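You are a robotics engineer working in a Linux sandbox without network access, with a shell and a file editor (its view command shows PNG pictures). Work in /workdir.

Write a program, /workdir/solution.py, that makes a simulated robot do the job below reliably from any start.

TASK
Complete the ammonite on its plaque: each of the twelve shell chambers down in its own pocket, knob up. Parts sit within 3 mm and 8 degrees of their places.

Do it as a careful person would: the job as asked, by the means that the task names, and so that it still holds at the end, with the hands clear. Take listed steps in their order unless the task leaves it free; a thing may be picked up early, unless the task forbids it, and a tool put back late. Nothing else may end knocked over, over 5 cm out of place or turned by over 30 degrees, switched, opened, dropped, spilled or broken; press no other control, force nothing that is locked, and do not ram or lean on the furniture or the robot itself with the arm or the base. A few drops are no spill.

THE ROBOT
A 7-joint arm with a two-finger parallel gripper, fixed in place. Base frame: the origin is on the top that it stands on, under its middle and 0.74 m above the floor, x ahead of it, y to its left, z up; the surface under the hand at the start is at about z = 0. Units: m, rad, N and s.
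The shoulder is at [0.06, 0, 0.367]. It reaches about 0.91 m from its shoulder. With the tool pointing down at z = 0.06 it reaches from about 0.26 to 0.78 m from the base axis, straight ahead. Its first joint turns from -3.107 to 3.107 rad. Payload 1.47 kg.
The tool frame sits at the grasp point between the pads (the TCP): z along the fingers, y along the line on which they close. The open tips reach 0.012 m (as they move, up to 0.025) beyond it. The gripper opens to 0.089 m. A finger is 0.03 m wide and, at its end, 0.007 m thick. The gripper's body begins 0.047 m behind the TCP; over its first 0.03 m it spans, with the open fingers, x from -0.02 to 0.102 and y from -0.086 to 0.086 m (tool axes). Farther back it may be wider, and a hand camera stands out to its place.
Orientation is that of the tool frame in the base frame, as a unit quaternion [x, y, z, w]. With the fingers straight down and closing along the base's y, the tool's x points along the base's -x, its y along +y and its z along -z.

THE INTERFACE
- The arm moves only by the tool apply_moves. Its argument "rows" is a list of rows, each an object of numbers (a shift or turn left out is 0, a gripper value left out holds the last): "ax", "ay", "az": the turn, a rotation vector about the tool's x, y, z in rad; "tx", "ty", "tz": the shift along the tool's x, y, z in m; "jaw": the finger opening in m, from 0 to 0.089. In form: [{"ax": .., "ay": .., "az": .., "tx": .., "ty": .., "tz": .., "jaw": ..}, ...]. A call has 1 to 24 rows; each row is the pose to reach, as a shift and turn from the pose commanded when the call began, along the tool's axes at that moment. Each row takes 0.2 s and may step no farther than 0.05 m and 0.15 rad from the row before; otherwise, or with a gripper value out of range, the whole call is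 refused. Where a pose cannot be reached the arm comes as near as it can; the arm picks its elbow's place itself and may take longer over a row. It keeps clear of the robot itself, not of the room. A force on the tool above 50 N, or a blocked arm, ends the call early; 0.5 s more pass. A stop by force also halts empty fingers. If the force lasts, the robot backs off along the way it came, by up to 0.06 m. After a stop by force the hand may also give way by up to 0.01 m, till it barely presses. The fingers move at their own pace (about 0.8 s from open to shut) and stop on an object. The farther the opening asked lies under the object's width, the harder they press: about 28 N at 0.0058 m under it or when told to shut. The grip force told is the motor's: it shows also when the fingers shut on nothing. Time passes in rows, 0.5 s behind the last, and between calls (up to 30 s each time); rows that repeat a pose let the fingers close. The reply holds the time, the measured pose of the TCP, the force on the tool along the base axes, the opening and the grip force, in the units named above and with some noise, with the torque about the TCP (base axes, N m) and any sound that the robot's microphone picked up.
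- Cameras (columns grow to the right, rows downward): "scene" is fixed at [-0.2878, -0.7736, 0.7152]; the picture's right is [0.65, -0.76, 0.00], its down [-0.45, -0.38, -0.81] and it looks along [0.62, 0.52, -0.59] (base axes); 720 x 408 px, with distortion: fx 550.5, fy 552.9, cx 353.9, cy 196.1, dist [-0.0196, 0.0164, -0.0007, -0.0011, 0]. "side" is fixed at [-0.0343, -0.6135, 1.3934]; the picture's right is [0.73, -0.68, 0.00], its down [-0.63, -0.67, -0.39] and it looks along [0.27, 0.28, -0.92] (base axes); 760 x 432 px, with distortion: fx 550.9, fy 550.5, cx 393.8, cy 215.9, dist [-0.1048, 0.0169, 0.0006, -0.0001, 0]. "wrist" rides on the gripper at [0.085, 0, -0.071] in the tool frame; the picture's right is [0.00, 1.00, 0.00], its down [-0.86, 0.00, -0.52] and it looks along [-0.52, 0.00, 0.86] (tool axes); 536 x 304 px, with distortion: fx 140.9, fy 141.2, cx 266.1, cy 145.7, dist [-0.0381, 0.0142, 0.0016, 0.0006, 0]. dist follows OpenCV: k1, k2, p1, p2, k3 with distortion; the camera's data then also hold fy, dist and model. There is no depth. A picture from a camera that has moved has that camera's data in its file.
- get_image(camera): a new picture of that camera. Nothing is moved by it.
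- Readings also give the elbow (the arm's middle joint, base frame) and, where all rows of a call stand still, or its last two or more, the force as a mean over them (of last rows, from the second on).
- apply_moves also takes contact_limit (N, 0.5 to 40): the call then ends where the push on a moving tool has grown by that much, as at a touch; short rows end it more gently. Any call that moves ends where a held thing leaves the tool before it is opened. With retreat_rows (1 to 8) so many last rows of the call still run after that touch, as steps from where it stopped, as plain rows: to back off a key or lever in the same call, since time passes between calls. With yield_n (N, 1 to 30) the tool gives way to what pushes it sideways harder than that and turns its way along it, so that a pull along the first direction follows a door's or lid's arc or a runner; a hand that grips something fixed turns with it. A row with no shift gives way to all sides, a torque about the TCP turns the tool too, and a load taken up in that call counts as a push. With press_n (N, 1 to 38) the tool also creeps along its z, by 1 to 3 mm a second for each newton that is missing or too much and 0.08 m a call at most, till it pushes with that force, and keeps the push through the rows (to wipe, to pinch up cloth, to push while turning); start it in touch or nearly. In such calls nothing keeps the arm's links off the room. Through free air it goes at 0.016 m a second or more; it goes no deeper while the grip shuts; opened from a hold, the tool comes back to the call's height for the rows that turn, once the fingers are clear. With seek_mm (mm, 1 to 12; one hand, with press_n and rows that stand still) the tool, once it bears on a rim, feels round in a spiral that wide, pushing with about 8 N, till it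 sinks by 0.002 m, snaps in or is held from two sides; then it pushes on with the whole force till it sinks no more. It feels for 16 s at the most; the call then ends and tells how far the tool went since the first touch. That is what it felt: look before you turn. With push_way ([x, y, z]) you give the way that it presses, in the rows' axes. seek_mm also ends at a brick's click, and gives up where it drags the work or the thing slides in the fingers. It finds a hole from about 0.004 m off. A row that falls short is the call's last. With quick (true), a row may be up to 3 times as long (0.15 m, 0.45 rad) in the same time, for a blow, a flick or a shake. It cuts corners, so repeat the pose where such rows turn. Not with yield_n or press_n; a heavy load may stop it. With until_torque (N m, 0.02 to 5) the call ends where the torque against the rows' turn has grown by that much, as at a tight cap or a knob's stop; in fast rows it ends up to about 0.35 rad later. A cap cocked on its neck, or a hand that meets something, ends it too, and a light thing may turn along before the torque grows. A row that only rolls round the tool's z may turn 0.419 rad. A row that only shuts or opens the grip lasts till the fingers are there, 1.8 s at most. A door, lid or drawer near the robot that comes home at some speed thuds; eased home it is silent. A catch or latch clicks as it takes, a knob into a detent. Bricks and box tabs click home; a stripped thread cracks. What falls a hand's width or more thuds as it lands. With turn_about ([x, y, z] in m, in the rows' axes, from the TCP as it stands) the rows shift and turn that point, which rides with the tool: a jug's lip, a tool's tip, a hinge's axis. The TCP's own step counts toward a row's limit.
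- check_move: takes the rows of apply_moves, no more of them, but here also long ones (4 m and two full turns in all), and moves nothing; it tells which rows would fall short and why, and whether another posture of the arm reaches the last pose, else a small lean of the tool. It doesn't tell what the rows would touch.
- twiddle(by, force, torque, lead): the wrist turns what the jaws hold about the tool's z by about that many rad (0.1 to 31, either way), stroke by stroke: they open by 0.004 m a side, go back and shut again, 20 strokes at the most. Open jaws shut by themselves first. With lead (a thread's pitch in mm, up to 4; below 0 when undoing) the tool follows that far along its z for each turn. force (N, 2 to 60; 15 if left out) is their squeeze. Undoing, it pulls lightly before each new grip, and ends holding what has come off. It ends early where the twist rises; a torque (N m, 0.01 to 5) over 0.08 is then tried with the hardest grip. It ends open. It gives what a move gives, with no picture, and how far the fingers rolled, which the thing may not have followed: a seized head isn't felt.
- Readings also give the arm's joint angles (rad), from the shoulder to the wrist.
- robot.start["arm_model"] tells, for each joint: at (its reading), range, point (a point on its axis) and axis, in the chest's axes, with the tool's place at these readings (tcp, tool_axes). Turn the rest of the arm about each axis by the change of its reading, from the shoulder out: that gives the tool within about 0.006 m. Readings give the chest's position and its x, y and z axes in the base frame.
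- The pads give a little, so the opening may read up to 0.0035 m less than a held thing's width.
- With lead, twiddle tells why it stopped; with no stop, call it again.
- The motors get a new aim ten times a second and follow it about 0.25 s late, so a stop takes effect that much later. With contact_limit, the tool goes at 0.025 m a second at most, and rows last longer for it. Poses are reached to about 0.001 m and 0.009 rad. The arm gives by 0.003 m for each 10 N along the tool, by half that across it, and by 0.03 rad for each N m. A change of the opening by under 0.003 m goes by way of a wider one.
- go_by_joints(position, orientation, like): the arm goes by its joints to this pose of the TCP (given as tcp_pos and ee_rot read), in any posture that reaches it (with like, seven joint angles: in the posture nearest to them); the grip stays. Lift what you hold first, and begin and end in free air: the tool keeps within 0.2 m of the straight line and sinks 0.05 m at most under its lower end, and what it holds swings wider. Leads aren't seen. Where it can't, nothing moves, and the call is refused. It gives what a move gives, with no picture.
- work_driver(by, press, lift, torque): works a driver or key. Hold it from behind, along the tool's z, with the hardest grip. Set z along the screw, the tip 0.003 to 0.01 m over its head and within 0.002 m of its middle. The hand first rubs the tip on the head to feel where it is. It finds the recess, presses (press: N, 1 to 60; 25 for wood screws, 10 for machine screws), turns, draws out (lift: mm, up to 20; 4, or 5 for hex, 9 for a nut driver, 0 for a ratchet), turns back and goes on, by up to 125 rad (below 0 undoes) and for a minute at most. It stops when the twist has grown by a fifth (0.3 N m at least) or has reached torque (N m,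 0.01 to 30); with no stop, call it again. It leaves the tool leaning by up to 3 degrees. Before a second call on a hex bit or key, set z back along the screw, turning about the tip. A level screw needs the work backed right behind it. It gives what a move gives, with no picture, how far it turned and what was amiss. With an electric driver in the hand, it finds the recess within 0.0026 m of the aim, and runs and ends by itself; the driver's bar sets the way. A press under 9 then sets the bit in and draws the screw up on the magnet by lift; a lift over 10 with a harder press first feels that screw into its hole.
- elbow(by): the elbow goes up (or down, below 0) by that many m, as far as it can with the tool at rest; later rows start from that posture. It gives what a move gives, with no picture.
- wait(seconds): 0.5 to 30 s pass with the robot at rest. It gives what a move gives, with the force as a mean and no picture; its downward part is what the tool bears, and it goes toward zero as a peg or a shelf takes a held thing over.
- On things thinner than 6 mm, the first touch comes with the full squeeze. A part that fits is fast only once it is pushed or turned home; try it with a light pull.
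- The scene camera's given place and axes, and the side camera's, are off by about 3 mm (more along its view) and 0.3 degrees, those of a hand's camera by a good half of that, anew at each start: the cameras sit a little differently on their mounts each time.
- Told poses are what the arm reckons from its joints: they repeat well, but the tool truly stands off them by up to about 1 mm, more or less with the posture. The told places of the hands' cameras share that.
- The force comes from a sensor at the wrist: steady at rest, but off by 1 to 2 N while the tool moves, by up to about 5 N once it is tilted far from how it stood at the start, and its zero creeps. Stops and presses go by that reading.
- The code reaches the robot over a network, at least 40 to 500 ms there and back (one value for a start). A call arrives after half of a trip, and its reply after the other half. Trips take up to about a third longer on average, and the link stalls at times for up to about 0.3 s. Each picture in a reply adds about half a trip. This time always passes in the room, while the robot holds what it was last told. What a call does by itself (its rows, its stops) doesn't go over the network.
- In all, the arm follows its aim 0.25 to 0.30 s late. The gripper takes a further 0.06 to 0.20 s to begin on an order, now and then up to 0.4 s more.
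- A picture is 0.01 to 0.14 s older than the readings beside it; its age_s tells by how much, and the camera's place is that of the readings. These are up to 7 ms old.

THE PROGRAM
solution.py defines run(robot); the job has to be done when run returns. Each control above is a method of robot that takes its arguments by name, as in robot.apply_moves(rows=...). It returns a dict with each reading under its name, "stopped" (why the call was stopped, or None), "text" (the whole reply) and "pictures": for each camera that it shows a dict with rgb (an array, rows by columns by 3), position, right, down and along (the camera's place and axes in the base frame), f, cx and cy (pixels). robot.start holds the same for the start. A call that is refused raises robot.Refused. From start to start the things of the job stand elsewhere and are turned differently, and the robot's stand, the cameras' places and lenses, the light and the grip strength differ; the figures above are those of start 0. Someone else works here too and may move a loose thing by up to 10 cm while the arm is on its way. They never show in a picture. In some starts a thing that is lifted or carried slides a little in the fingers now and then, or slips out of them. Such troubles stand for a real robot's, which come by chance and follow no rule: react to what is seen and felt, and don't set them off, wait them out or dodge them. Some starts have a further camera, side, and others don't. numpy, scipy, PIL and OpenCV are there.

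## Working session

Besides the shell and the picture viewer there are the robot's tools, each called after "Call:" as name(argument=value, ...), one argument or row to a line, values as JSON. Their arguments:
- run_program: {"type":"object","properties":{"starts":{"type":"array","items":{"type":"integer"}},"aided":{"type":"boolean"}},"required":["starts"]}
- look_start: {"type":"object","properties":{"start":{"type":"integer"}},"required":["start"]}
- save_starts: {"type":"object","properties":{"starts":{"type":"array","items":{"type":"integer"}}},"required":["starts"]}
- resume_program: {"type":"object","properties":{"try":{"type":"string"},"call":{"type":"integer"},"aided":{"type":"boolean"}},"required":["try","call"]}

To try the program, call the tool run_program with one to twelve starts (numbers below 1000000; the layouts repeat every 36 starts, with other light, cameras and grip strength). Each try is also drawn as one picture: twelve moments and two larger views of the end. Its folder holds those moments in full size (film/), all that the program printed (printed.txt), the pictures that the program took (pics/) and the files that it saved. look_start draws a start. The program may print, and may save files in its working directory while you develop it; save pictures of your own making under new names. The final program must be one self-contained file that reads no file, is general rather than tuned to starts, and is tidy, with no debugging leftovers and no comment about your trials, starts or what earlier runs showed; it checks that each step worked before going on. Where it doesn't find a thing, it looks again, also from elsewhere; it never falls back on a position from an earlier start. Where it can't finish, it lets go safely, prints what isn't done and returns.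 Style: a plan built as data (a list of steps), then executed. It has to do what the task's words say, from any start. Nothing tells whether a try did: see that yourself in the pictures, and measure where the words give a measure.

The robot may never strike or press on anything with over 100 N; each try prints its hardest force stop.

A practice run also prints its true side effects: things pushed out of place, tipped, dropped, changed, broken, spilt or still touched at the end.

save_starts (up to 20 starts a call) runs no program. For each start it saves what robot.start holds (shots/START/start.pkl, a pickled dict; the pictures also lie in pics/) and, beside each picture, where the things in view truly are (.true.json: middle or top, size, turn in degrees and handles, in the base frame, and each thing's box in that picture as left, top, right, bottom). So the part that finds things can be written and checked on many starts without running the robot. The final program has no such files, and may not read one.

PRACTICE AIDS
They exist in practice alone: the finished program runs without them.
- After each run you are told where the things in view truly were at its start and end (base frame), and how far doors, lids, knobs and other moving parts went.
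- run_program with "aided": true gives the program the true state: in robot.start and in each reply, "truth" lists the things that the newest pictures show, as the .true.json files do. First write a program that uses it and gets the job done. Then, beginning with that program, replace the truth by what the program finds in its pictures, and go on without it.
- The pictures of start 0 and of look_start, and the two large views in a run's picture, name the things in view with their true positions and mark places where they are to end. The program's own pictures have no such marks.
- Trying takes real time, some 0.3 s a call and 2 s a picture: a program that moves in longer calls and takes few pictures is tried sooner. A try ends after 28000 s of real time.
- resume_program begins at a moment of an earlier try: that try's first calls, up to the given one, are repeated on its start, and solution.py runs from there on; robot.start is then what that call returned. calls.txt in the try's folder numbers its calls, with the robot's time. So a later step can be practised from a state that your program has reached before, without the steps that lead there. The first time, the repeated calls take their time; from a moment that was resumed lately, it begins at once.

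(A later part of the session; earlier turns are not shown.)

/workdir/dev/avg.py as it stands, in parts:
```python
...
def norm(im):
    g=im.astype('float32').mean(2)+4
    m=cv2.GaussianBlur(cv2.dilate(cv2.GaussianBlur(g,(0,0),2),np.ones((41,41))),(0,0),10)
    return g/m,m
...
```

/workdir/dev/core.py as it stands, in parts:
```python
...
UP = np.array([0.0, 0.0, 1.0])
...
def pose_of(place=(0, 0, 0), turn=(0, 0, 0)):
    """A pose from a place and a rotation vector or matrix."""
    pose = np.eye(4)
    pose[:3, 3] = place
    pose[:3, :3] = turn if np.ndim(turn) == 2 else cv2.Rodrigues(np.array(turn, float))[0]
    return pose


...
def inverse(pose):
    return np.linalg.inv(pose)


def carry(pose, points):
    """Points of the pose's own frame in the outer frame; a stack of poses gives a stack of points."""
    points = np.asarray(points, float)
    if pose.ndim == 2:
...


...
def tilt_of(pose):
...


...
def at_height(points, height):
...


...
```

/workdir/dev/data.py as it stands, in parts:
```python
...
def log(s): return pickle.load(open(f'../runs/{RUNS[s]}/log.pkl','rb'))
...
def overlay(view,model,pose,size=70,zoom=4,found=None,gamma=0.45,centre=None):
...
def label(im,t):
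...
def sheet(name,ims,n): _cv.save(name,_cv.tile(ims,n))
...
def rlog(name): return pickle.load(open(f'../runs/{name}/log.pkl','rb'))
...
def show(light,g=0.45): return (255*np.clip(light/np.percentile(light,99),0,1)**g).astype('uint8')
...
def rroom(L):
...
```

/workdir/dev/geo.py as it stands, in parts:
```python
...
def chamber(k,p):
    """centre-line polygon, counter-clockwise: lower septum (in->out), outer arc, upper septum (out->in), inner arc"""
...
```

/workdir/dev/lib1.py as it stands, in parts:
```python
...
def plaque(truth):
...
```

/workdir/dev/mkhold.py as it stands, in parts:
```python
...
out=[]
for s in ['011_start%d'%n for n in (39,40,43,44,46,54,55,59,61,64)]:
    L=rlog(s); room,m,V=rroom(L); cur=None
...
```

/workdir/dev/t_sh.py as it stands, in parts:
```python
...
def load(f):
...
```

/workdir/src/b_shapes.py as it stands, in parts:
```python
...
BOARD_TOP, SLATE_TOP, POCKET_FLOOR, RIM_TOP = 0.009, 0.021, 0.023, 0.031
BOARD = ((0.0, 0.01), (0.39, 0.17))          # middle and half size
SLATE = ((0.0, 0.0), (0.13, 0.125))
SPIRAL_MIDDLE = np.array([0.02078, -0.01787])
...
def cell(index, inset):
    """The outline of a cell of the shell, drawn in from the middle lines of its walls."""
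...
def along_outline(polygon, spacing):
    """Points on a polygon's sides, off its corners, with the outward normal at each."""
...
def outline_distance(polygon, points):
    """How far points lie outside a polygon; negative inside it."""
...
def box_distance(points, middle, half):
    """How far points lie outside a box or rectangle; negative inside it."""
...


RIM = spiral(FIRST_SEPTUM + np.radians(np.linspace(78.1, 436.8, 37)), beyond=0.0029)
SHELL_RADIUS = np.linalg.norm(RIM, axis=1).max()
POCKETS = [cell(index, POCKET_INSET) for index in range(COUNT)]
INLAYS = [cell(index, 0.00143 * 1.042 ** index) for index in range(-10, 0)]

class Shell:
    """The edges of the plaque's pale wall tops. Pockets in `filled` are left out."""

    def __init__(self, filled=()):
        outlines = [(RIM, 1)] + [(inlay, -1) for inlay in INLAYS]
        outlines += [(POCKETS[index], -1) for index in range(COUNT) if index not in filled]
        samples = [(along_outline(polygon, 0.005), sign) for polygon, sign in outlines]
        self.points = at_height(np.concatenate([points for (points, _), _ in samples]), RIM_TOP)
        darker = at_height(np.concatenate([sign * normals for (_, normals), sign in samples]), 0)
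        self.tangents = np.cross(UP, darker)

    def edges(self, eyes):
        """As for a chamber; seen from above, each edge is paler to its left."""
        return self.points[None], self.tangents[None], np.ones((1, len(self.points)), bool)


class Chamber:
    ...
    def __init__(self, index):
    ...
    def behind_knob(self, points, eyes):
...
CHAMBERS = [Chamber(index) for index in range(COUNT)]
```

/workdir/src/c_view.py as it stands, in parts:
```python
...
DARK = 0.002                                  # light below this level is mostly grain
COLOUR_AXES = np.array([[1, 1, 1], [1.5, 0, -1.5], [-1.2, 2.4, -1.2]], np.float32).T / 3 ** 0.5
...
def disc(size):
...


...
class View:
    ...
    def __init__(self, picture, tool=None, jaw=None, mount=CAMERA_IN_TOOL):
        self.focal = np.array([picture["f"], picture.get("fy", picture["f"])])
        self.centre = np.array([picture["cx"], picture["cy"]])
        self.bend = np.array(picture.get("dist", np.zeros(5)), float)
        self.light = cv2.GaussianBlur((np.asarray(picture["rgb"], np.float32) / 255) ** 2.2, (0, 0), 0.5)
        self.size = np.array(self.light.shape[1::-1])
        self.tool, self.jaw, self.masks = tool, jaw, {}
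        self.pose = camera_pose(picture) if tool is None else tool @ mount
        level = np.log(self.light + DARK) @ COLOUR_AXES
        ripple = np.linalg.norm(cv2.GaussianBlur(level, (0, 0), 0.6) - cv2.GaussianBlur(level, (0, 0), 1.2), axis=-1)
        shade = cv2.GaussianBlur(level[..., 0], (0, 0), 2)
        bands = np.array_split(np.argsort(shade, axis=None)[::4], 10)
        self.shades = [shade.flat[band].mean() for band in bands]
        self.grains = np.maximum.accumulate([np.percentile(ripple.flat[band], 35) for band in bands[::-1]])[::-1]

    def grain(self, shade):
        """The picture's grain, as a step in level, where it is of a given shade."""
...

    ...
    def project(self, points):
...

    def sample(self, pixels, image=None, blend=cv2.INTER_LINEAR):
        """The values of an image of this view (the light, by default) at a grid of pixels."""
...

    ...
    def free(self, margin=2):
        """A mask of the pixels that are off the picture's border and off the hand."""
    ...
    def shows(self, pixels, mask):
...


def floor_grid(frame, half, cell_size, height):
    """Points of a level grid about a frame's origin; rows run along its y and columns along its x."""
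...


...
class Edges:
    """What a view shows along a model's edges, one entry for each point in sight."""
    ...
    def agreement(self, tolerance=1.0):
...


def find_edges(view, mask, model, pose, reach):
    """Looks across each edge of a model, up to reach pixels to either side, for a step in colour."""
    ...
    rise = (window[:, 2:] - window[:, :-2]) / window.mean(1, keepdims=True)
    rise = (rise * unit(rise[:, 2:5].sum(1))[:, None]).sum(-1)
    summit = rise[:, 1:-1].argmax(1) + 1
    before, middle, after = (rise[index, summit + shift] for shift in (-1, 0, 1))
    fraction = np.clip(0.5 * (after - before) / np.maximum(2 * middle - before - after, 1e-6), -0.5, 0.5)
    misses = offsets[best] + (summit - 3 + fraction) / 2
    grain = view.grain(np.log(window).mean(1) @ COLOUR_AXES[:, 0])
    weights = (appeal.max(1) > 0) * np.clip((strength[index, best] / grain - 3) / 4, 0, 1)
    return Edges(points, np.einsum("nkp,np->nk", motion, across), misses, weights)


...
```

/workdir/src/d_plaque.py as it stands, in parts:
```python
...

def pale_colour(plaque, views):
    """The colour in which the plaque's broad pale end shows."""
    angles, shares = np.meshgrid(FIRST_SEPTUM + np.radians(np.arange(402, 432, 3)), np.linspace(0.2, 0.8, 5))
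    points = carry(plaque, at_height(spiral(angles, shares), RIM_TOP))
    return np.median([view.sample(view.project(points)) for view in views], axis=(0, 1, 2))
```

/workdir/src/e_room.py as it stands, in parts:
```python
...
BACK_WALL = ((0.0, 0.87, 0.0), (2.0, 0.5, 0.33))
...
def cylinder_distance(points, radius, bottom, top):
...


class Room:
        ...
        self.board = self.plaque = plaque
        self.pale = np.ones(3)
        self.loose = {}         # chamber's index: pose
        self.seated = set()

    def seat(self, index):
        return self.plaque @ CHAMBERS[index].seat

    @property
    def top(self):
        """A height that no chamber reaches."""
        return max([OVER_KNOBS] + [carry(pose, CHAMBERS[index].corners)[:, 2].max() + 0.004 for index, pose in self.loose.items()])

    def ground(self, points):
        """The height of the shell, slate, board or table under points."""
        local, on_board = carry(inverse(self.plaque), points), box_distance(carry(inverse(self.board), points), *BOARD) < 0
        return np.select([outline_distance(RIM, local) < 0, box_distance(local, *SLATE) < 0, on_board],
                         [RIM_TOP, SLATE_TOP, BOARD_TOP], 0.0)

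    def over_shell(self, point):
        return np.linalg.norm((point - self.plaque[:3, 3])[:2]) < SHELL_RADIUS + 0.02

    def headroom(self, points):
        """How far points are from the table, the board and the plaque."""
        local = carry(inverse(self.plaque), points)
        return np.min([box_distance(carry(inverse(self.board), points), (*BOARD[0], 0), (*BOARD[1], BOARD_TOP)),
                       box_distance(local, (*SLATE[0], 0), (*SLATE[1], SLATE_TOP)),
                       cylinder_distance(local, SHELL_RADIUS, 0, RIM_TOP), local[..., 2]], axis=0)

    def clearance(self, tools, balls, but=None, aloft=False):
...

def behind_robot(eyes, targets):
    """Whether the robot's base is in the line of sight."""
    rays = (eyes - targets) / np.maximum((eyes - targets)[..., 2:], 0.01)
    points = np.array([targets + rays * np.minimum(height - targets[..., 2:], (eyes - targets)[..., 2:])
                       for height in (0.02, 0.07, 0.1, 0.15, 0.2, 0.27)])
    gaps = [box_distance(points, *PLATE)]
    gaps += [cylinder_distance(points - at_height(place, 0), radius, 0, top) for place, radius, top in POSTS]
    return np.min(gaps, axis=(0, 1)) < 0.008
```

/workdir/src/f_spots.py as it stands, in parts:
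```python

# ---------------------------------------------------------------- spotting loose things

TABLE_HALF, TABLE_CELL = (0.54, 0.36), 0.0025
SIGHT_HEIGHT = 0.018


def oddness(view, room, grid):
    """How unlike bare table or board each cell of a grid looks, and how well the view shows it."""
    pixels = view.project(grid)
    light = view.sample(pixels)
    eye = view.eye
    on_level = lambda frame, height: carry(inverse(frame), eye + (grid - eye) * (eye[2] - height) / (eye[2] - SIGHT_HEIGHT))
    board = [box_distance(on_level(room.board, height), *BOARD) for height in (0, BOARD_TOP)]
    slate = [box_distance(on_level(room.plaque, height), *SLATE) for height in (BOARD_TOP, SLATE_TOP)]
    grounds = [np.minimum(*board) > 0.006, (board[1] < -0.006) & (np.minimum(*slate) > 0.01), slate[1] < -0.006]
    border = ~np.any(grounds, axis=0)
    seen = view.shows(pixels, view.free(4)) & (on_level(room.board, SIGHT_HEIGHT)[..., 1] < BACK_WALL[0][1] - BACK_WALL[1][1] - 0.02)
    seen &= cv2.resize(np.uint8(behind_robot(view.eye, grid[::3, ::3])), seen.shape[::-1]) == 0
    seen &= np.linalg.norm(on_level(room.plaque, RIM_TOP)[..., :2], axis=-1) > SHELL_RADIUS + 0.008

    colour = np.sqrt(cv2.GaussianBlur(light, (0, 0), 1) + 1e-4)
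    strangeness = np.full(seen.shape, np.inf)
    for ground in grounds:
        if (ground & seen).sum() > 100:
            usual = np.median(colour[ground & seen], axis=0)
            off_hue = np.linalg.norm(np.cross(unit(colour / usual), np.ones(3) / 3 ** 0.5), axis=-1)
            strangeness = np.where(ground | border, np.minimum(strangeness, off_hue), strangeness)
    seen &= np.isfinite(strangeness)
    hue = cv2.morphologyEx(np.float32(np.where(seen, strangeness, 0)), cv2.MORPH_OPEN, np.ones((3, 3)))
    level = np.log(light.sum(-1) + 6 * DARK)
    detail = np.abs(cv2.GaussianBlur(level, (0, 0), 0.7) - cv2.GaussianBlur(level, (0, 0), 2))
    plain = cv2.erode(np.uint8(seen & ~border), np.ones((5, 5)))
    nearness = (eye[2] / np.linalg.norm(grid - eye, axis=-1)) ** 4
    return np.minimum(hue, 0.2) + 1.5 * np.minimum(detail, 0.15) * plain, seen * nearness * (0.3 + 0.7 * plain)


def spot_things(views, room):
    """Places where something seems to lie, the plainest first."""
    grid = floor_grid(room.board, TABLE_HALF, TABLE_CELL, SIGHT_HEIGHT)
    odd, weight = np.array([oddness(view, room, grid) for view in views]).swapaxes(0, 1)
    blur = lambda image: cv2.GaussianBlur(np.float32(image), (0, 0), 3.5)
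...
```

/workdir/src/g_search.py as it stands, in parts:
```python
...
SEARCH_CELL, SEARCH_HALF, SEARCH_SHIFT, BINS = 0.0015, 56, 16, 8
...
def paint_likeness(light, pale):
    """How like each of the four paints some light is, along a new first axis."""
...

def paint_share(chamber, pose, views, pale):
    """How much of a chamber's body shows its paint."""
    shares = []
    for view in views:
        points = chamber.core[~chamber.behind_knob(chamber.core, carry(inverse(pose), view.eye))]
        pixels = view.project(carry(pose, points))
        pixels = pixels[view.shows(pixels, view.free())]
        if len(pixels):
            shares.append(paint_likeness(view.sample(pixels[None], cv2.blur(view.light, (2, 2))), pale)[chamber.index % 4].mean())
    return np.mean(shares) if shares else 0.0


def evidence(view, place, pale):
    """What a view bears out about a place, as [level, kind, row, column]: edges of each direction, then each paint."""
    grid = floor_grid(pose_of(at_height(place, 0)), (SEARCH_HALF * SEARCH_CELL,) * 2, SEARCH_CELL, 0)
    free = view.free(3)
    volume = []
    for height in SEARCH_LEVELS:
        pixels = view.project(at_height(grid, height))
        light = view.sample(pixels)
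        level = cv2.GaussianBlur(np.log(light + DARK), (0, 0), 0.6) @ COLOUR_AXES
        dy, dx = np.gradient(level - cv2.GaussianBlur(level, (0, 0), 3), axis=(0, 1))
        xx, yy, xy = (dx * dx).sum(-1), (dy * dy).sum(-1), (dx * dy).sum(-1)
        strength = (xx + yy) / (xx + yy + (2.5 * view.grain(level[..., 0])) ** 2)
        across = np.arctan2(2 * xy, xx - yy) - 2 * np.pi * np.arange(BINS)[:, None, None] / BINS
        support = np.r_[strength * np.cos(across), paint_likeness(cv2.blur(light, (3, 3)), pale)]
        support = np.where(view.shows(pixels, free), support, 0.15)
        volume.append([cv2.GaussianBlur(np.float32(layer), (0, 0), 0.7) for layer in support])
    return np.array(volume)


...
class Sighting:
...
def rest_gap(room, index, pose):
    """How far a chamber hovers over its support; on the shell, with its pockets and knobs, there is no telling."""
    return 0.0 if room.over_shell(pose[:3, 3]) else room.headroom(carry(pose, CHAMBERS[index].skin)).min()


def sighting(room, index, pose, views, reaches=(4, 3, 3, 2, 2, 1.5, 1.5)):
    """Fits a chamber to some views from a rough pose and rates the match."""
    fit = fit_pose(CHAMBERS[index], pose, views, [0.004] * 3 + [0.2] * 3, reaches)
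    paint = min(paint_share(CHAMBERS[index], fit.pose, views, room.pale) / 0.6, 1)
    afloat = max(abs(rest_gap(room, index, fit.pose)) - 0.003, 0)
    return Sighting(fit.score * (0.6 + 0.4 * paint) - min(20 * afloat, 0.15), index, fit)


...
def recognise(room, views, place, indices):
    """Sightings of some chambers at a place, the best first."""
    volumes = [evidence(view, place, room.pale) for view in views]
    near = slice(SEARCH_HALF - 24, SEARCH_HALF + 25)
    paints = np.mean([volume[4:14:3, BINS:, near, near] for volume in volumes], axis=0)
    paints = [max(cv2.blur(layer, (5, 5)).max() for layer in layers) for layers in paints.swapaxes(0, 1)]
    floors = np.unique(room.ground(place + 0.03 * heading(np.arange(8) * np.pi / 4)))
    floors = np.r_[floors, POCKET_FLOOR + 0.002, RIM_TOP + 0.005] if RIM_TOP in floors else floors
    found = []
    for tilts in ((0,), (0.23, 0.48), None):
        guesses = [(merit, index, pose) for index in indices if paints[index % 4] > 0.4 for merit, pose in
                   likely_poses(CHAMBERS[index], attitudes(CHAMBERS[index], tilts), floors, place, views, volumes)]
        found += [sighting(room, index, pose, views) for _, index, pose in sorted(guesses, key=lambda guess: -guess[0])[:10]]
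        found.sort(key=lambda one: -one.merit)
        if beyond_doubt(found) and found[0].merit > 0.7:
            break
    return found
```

View /workdir/view/ih.png

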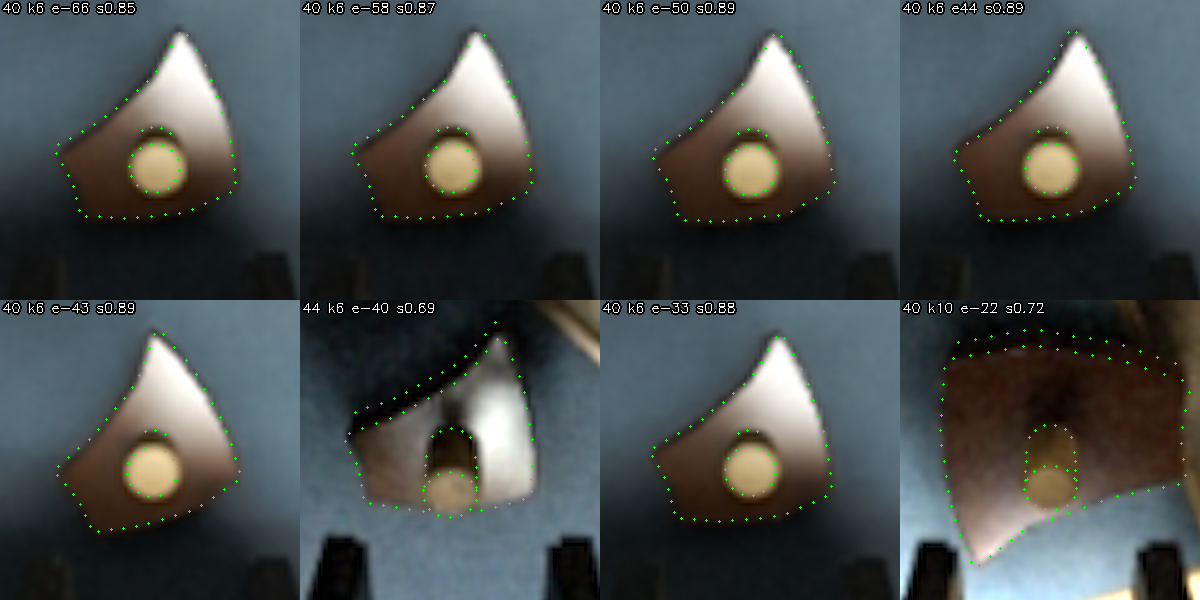

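```bash
cd /workdir; cp -r src dev/src_v1; python - <<'E'
import re
def sub(f,a,b,n=1):
    s=open(f).read(); assert s.count(a)>=1,(f,a); open(f,'w').write(s.replace(a,b) if n==0 else s.replace(a,b,n))
b='src/b_shapes.py'
sub(b,'''SHELL_RADIUS = np.linalg.norm(RIM, axis=1).max()
''','''RIM_DISTANCES = outline_distance(RIM, np.moveaxis(np.mgrid[-100:101, -100:101], 0, -1) * 0.0015)
''')
sub(b,'''class Shell:
''','''def rim_distance(points):
    """How far points of the plaque's frame lie outside the shell's rim, from a table."""
    inside = np.clip(points[..., :2], -0.15, 0.15)
    cells = np.round(inside / 0.0015).astype(int) + 100
    return RIM_DISTANCES[cells[..., 0], cells[..., 1]] + np.linalg.norm(points[..., :2] - inside, axis=-1)


class Shell:
''')
sub(b,"def __init__(self, filled=()):","def __init__(self, filled=(), spacing=0.005):")
sub(b,"along_outline(polygon, 0.005), sign","along_outline(polygon, spacing), sign")
c='src/c_view.py'
sub(c,'''        self.tool, self.jaw, self.masks = tool, jaw, {}
''','''        self.tool, self.jaw, self.masks = tool, jaw, {}
        self.known = np.zeros(self.light.shape[:2], np.uint8)       # marks edges that are accounted for
''')
sub(c,'''    @property
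    def eye(self):''','''    def slopes(self, light):
        """The products xx, yy and xy of the sharp slopes in some of this view's light, in units of its grain."""
        level = cv2.GaussianBlur(np.log(light + DARK), (0, 0), 0.6) @ COLOUR_AXES
        dy, dx = np.gradient(level - cv2.GaussianBlur(level, (0, 0), 3), axis=(0, 1))
        return np.float32([(dx * dx).sum(-1), (dy * dy).sum(-1), (dx * dy).sum(-1)] / self.grain(level[..., 0]) ** 2)

    @property
    def eye(self):''')
sub(c,'''    return Edges(points, np.einsum''','''    weights *= np.where(view.shows(pixels + misses[:, None] * across, view.known), 0.4, 1)
    return Edges(points, np.einsum''')
sub('src/d_plaque.py','''.mean()



def pale''','''.mean()


def pale''')
e='src/e_room.py'
sub(e,"outline_distance(RIM, local) < 0","rim_distance(local) < 0")
sub(e,'''    def over_shell(self, point):
        return np.linalg.norm((point - self.plaque[:3, 3])[:2]) < SHELL_RADIUS + 0.02
''','''    def from_shell(self, points):
        return rim_distance(carry(inverse(self.plaque), points))
''')
sub(e,'''        local = carry(inverse(self.plaque), points)
        return np.min([box_distance(carry(inverse(self.board), points), (*BOARD[0], 0), (*BOARD[1], BOARD_TOP)),
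                       box_distance(local, (*SLATE[0], 0), (*SLATE[1], SLATE_TOP)),
                       cylinder_distance(local, SHELL_RADIUS, 0, RIM_TOP), local[..., 2]], axis=0)
''','''        local = carry(inverse(self.plaque), points)
        shell = box_distance(np.stack([rim_distance(local), local[..., 2]], -1), (-1, 0), (1, RIM_TOP))
        return np.min([box_distance(carry(inverse(self.board), points), (*BOARD[0], 0), (*BOARD[1], BOARD_TOP)),
                       box_distance(local, (*SLATE[0], 0), (*SLATE[1], SLATE_TOP)), shell, local[..., 2]], axis=0)
''')
g='src/g_search.py'
sub(g,'''def paint_share(chamber, pose, views, pale):
    """How much of a chamber's body shows its paint."""
    shares = []
    for view in views:
        points = chamber.core[~chamber.behind_knob(chamber.core, carry(inverse(pose), view.eye))]
        pixels = view.project(carry(pose, points))
        pixels = pixels[view.shows(pixels, view.free())]
        if len(pixels):
            shares.append(paint_likeness(view.sample(pixels[None], cv2.blur(view.light, (2, 2))), pale)[chamber.index % 4].mean())
    return np.mean(shares) if shares else 0.0
''','''def mark_known(view, room):
    """Marks where a view shows edges of the shell and of seated chambers, so that they don't pass for a loose one."""
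    view.known[:] = 0
    models = [(Shell(room.seated, 0.002), room.plaque)] + [(CHAMBERS[index], room.seat(index)) for index in room.seated]
    for edges in [find_edges(view, view.free(), model, pose, 2) for model, pose in models]:
        for pixel in view.project(edges.points[edges.agreement() > 0.4]):
            cv2.circle(view.known, np.round(8 * pixel).astype(int).tolist(), 10, 1, -1, shift=3)


def body_shares(chamber, pose, views, pale):
    """How much of a chamber's body shows its paint, and how much of it shows known edges that it ought to hide."""
    shares = []
    for view in views:
        points = chamber.core[~chamber.behind_knob(chamber.core, carry(inverse(pose), view.eye))]
        pixels = view.project(carry(pose, points))
        pixels = pixels[view.shows(pixels, view.free())]
        if len(pixels):
            paint = paint_likeness(view.sample(pixels[None], cv2.blur(view.light, (2, 2))), pale)[chamber.index % 4]
            shares.append([paint.mean(), view.shows(pixels, view.known).mean()])
    return np.mean(shares or [[0, 0]], axis=0)
''')
sub(g,'''        level = cv2.GaussianBlur(np.log(light + DARK), (0, 0), 0.6) @ COLOUR_AXES
        dy, dx = np.gradient(level - cv2.GaussianBlur(level, (0, 0), 3), axis=(0, 1))
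        xx, yy, xy = (dx * dx).sum(-1), (dy * dy).sum(-1), (dx * dy).sum(-1)
        strength = (xx + yy) / (xx + yy + (2.5 * view.grain(level[..., 0])) ** 2)
        across = np.arctan2(2 * xy, xx - yy) - 2 * np.pi * np.arange(BINS)[:, None, None] / BINS
        support = np.r_[strength * np.cos(across), paint_likeness(cv2.blur(light, (3, 3)), pale)]
''','''        xx, yy, xy = view.slopes(light)
        across = np.arctan2(2 * xy, xx - yy) - 2 * np.pi * np.arange(BINS)[:, None, None] / BINS
        known = view.shows(pixels, view.known)
        support = np.r_[(xx + yy) / (xx + yy + 2.5 ** 2) * np.cos(across) * np.where(known, 0.3, 1),
                        np.where(known, -1, paint_likeness(cv2.blur(light, (3, 3)), pale))]
''')
sub(g,"return 0.0 if room.over_shell(pose[:3, 3]) else","return 0.0 if room.from_shell(pose[:3, 3]) < CHAMBERS[index].radius else")
sub(g,'''    paint = min(paint_share(CHAMBERS[index], fit.pose, views, room.pale) / 0.6, 1)
    afloat = max(abs(rest_gap(room, index, fit.pose)) - 0.003, 0)
    return Sighting(fit.score * (0.6 + 0.4 * paint) - min(20 * afloat, 0.15), index, fit)
''','''    paint, shining_through = body_shares(CHAMBERS[index], fit.pose, views, room.pale)
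    afloat = max(abs(rest_gap(room, index, fit.pose)) - 0.003, 0)
    return Sighting(fit.score * (0.6 + 0.4 * min(paint / 0.6, 1)) * (1 - shining_through) - min(20 * afloat, 0.15), index, fit)
''')
sub(g,'''    volumes = [evidence(view, place, room.pale) for view in views]
''','''    for view in views:
        mark_known(view, room)
    volumes = [evidence(view, place, room.pale) for view in views]
''')
open('src/f_spots.py','w').write('''

# ---------------------------------------------------------------- spotting loose things

TABLE_HALF, TABLE_CELL = (0.54, 0.36), 0.0025
SIGHT_HEIGHT = 0.018


def oddness(view, room, grid):
    """How much each cell of a grid stands out in a view, and how well the view shows it.

    A chamber has edges in all directions, unlike wood grain and borders, and most are warmer in colour than the ground.
    """
    slopes = view.slopes(view.light)
    xx, yy, xy = (cv2.GaussianBlur(part, (0, 0), 3) for part in slopes * view.free(4) / (slopes[0] + slopes[1] + 16))
    pixels = view.project(grid)
    light = cv2.GaussianBlur(view.sample(pixels), (0, 0), 1)
    warmth = np.float32(np.log(light / room.pale * room.pale[1] + DARK / 4) @ [1, -0.6, -0.4])
    warmth = cv2.morphologyEx(cv2.morphologyEx(warmth, cv2.MORPH_TOPHAT, np.ones((33, 33))), cv2.MORPH_OPEN, disc(5))
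    odd = view.sample(pixels, xx + yy - np.hypot(xx - yy, 2 * xy)) + 0.3 * np.clip(warmth - 0.2, 0, 0.6)

    seen = view.shows(pixels, view.free(7)) & (room.from_shell(grid) > 0.016)
    seen &= box_distance(carry(inverse(room.board), grid), *BACK_WALL) > 0.02
    seen &= cv2.resize(np.uint8(behind_robot(view.eye, grid[::3, ::3], 0.02)), seen.shape[::-1]) == 0
    lit = view.grains[-1] / view.grain(cv2.GaussianBlur(np.log(light + DARK), (0, 0), 8) @ COLOUR_AXES[:, 0])
    return odd, seen * lit * (view.eye[2] / np.linalg.norm(grid - view.eye, axis=-1)) ** 4


def spot_things(views, room):
    """Places off the shell where something seems to lie, each with its salience."""
    grid = floor_grid(room.board, TABLE_HALF, TABLE_CELL, 0)
    grid[..., 2] = cv2.GaussianBlur(room.ground(grid), (0, 0), 4) + 0.012
    odd, weight = np.array([oddness(view, room, grid) for view in views]).swapaxes(0, 1)
    fused = cv2.GaussianBlur(np.float32((odd * weight).sum(0) / (weight.sum(0) + 0.015)), (0, 0), 2.5)
    salience = cv2.morphologyEx(fused, cv2.MORPH_TOPHAT, disc(41))
    peaks = (salience == cv2.dilate(salience, disc(23))) & (salience > 0.08)
    places = grid[peaks]
    for _ in range(3):
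        for place in places:
            pull = salience ** 2 * (np.linalg.norm(grid - place, axis=-1) < 0.03)
            place[:] = np.tensordot(pull, grid, 2) / pull.sum()
    return list(zip(salience[peaks], places))
''')
sub(e,"def behind_robot(eyes, targets):","def behind_robot(eyes, targets, margin=0.008):")
sub(e,"axis=(0, 1)) < 0.008","axis=(0, 1)) < margin")
E
dev/mk.sh; cd dev; cat > t_spot6.py <<'E'
import glob
from data import *
from t_spot2 import load
W=[];errs=[];N=[]
for f in sorted(glob.glob('sets/surv_*')):
    room,views,truth=load(f); t=time.time(); S=sorted(spot_things(views,room),key=lambda s:-s[0]); t=time.time()-t
    C={k:np.array(t['centre']) for k,t in truth.items()}; got={}; false=[]
    for v,p in S:
        k=min(C,key=lambda k:np.linalg.norm(C[k][:2]-p[:2])); e=np.linalg.norm(C[k][:2]-p[:2])
        if e<0.015+0.7*CHAMBERS[k].radius: got.setdefault(k,(len(false),v,e))
        else: false.append(v)
    W.append('%d:%.2f/%d'%(max(got.values())[0],min(g[1] for g in got.values()),len(false)) if len(got)==12 else 'MISS'); errs+=[g[2] for g in got.values()]
print(' '.join(W),np.percentile(errs,[50,90,100])*1000,t)
E
OMP_NUM_THREADS=1 python t_spot6.py
cat > t_drop.py <<'E'
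import sys,glob
from data import *
from t_sh import load
for f in sys.argv[1:]:
    room,views,d=load(f'sets/drop_{f}.pkl'); k=d['k'] if d['k'] is not None else 1
    wide=[v for v in views if v.eye[2]>0.2][:3]
    true=np.array(d['truth'][k]['centre']) if d['k'] is not None else np.zeros(3)
    grid=[p for p in floor_grid(room.plaque,(0.12,0.12),0.04,0).reshape(-1,3) if room.from_shell(p)<0.02 and np.mean([v.shows(v.project(p[None]),v.free())[0] for v in wide])>0.6]
    t=time.time(); R=[]
    for p in grid:
        F=recognise(room,wide,p,{k})
        if F: R.append((F[0].merit,np.linalg.norm((carry(F[0].fit.pose,[0,0,0.014])-true)[:2])*1000,np.degrees(tilt_of(F[0].fit.pose))))
    R.sort(reverse=True); print(f,k,'tilt',d['truth'].get(k,{}).get('tilt'),len(grid),'%.0fs'%(time.time()-t),' '.join('%.2f@%.0f/%.0f'%r for r in R[:7]),flush=True)
E
export OMP_NUM_THREADS=1; (python t_drop.py 39_150 39_562 46_1222 40_307 &  python t_drop.py 54_160 61_138 59_656; wait)
```

```text
0:0.43/27 0:0.40/19 0:0.45/21 0:0.43/18 1:0.35/28 1:0.37/15 1:0.29/16 0:0.37/19 1:0.26/23 5:0.16/17 0:0.47/23 0:0.37/25 0:0.43/19 1:0.30/19 0:0.35/21 1:0.41/26 1:0.45/21 0:0.32/22 0:0.35/27 1:0.38/20 [ 4.1   8.78 17.63] 1.8262131214141846
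39_150 1 tilt 0 30 124s 0.48@343/116 0.48@343/116 0.44@350/5 0.44@351/4 0.36@307/119 0.33@368/119 0.32@406/114
54_160 1 tilt 0 30 131s 0.47@431/95 0.46@424/14 0.38@422/5 0.37@422/4 0.32@416/5 0.30@493/114 0.30@373/24
39_562 4 tilt 16 30 44s 0.64@3/16 0.64@3/16 0.22@10/25 0.17@28/134 0.11@71/91
61_138 0 tilt 119 30 47s 0.55@244/126 0.44@234/32 0.41@2/118 0.29@257/119 0.19@48/117 0.19@1/122
46_1222 4 tilt 0 30 38s 0.48@4/3 0.48@3/3 0.20@6/86 0.13@32/104 0.09@42/13
59_656 10 tilt 19 30 82s 0.38@242/142 0.33@243/138 0.24@125/89 0.24@171/87 0.21@206/92 0.18@179/4 0.18@182/4
40_307 5 tilt 119 30 103s 0.54@322/142 0.34@59/90 0.30@78/90 0.29@58/91 0.29@277/39 0.27@183/130 0.27@153/30
```

```bash
cd /workdir/dev; cat > t_drop2.py <<'E'
import sys,glob
from data import *
from t_sh import load
ims=[]
for f in sys.argv[2:]:
    room,views,d=load(f'sets/drop_{f}.pkl'); k=d['k'] if d['k'] is not None else 1
    wide=[v for v in views if v.eye[2]>0.2][:3]
    true=np.array(d['truth'][k]['centre']) if d['k'] is not None else np.zeros(3)
    grid=[p for p in floor_grid(room.plaque,(0.12,0.12),0.04,0).reshape(-1,3) if room.from_shell(p)<0.02]
    R=sorted([F[0] for p in grid for F in [recognise(room,wide,p,{k})] if F],key=lambda o:-o.merit)
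    e=lambda o:np.linalg.norm((carry(o.fit.pose,[0,0,0.014])-true)[:2])
    for o in [o for o in R if e(o)>0.02][:1]+[o for o in R if e(o)<0.01][:1]:
        for v in wide: ims.append(label(overlay(v,CHAMBERS[k],o.fit.pose,size=50,zoom=4),'%s k%d %.2f %s'%(f,k,o.merit,'T' if e(o)<0.01 else 'F')))
pickle.dump(ims,open('/tmp/d%s.pkl'%sys.argv[1],'wb'))
E
export OMP_NUM_THREADS=1; (python t_drop2.py a 39_150 46_1222 40_307 &  python t_drop2.py b 54_160 61_138 59_656; wait); python -c "
from data import *
sheet('d.png',pickle.load(open('/tmp/da.pkl','rb'))+pickle.load(open('/tmp/db.pkl','rb')),6)"
```

```text
(no output)
```

View /workdir/view/d.png

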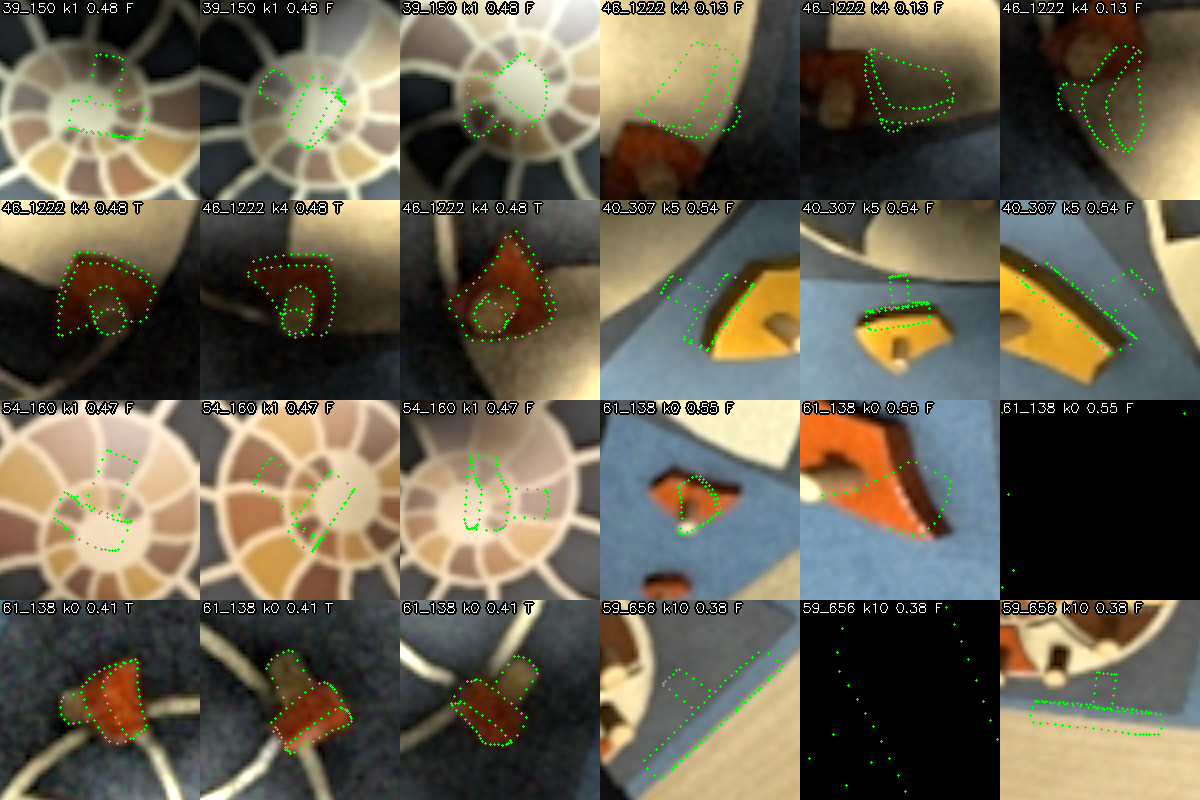

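```bash
cd /workdir/dev; cat > t_shadow.py <<'E'
from data import *
import warnings; warnings.simplefilter('ignore')
ims=[];ALL=[];cen=[]
for s in (39,43,44,54,55,61):
    L=rlog('011_start%d'%s)[:400]; room,m,V=rroom(L); A=[];B=[]
    for v in V.values():
        if not 0.14<v.eye[2]<0.18 or v.tool[2,2]>-0.99 or v.jaw<0.08: continue
        for frame,out in ((pose_of(at_height(v.eye,0),np.arctan2(v.tool[1,0],v.tool[0,0])*UP),A),(pose_of(at_height(v.tool[:3,3],0)),B)):
            g=floor_grid(frame,(0.24,0.24),0.01,BOARD_TOP); px=v.project(g)
            ok=v.shows(px,v.free(4))&(box_distance(carry(inverse(room.board),g),*BOARD)<-0.01)&(box_distance(carry(inverse(room.board),g),*SLATE)>0.02)
            l=v.sample(px)[...,2]
            if ok.sum()>150: out.append(np.where(ok,l/np.percentile(l[ok],85),np.nan))
    ALL+=A
    for X in (A,B):
        im=cv2.resize(np.uint8(np.clip(np.nan_to_num(np.nanmedian(X,0)),0,1)*255),None,fx=4,fy=4,interpolation=0); im=np.repeat(im[...,None],3,2).copy(); cv2.circle(im,(98,98),3,(255,0,0),-1); ims.append(label(im,str(s)))
    vs=list(V.values())[:3]; g=floor_grid(room.plaque@pose_of([*SPIRAL_MIDDLE,0]),(0.0325,0.0325),0.0325/97.5,RIM_TOP)[:196,:196]
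    im=show(sum(v.sample(v.project(g),blend=cv2.INTER_CUBIC).clip(0) for v in vs)).copy()
    if s in(43,55,61):
        for i in range(-20,0): cv2.polylines(im,[np.round((cell(i,0.00143*1.042**i)-SPIRAL_MIDDLE)/0.0325*97.5+98).astype(np.int32)],True,(0,255,0) if i>=-10 else (255,0,0))
    cen.append(im)
    del L,V
sheet('d.png',ims[::2]+ims[1::2]+cen,6)
Q=np.nanpercentile(ALL,25,axis=0); print(np.round(Q[24::3,12:31:2][:6],1))
E
OMP_NUM_THREADS=1 python t_shadow.py
```

```text
[[0.  0.1 0.  0.  0.  0.1 0.2 0.3 0.8 nan]
 [0.  0.  0.  0.  0.  0.  0.3 0.4 0.5 nan]
 [0.  0.1 0.1 0.  0.1 0.2 0.2 0.3 1.  nan]
 [0.  0.  0.  0.1 0.1 0.4 0.5 0.5 1.  nan]
 [0.2 0.3 0.3 0.2 0.2 0.5 0.3 0.5 0.9 nan]
 [0.3 0.4 0.4 0.3 0.5 0.6 0.6 0.6 1.  nan]]
```

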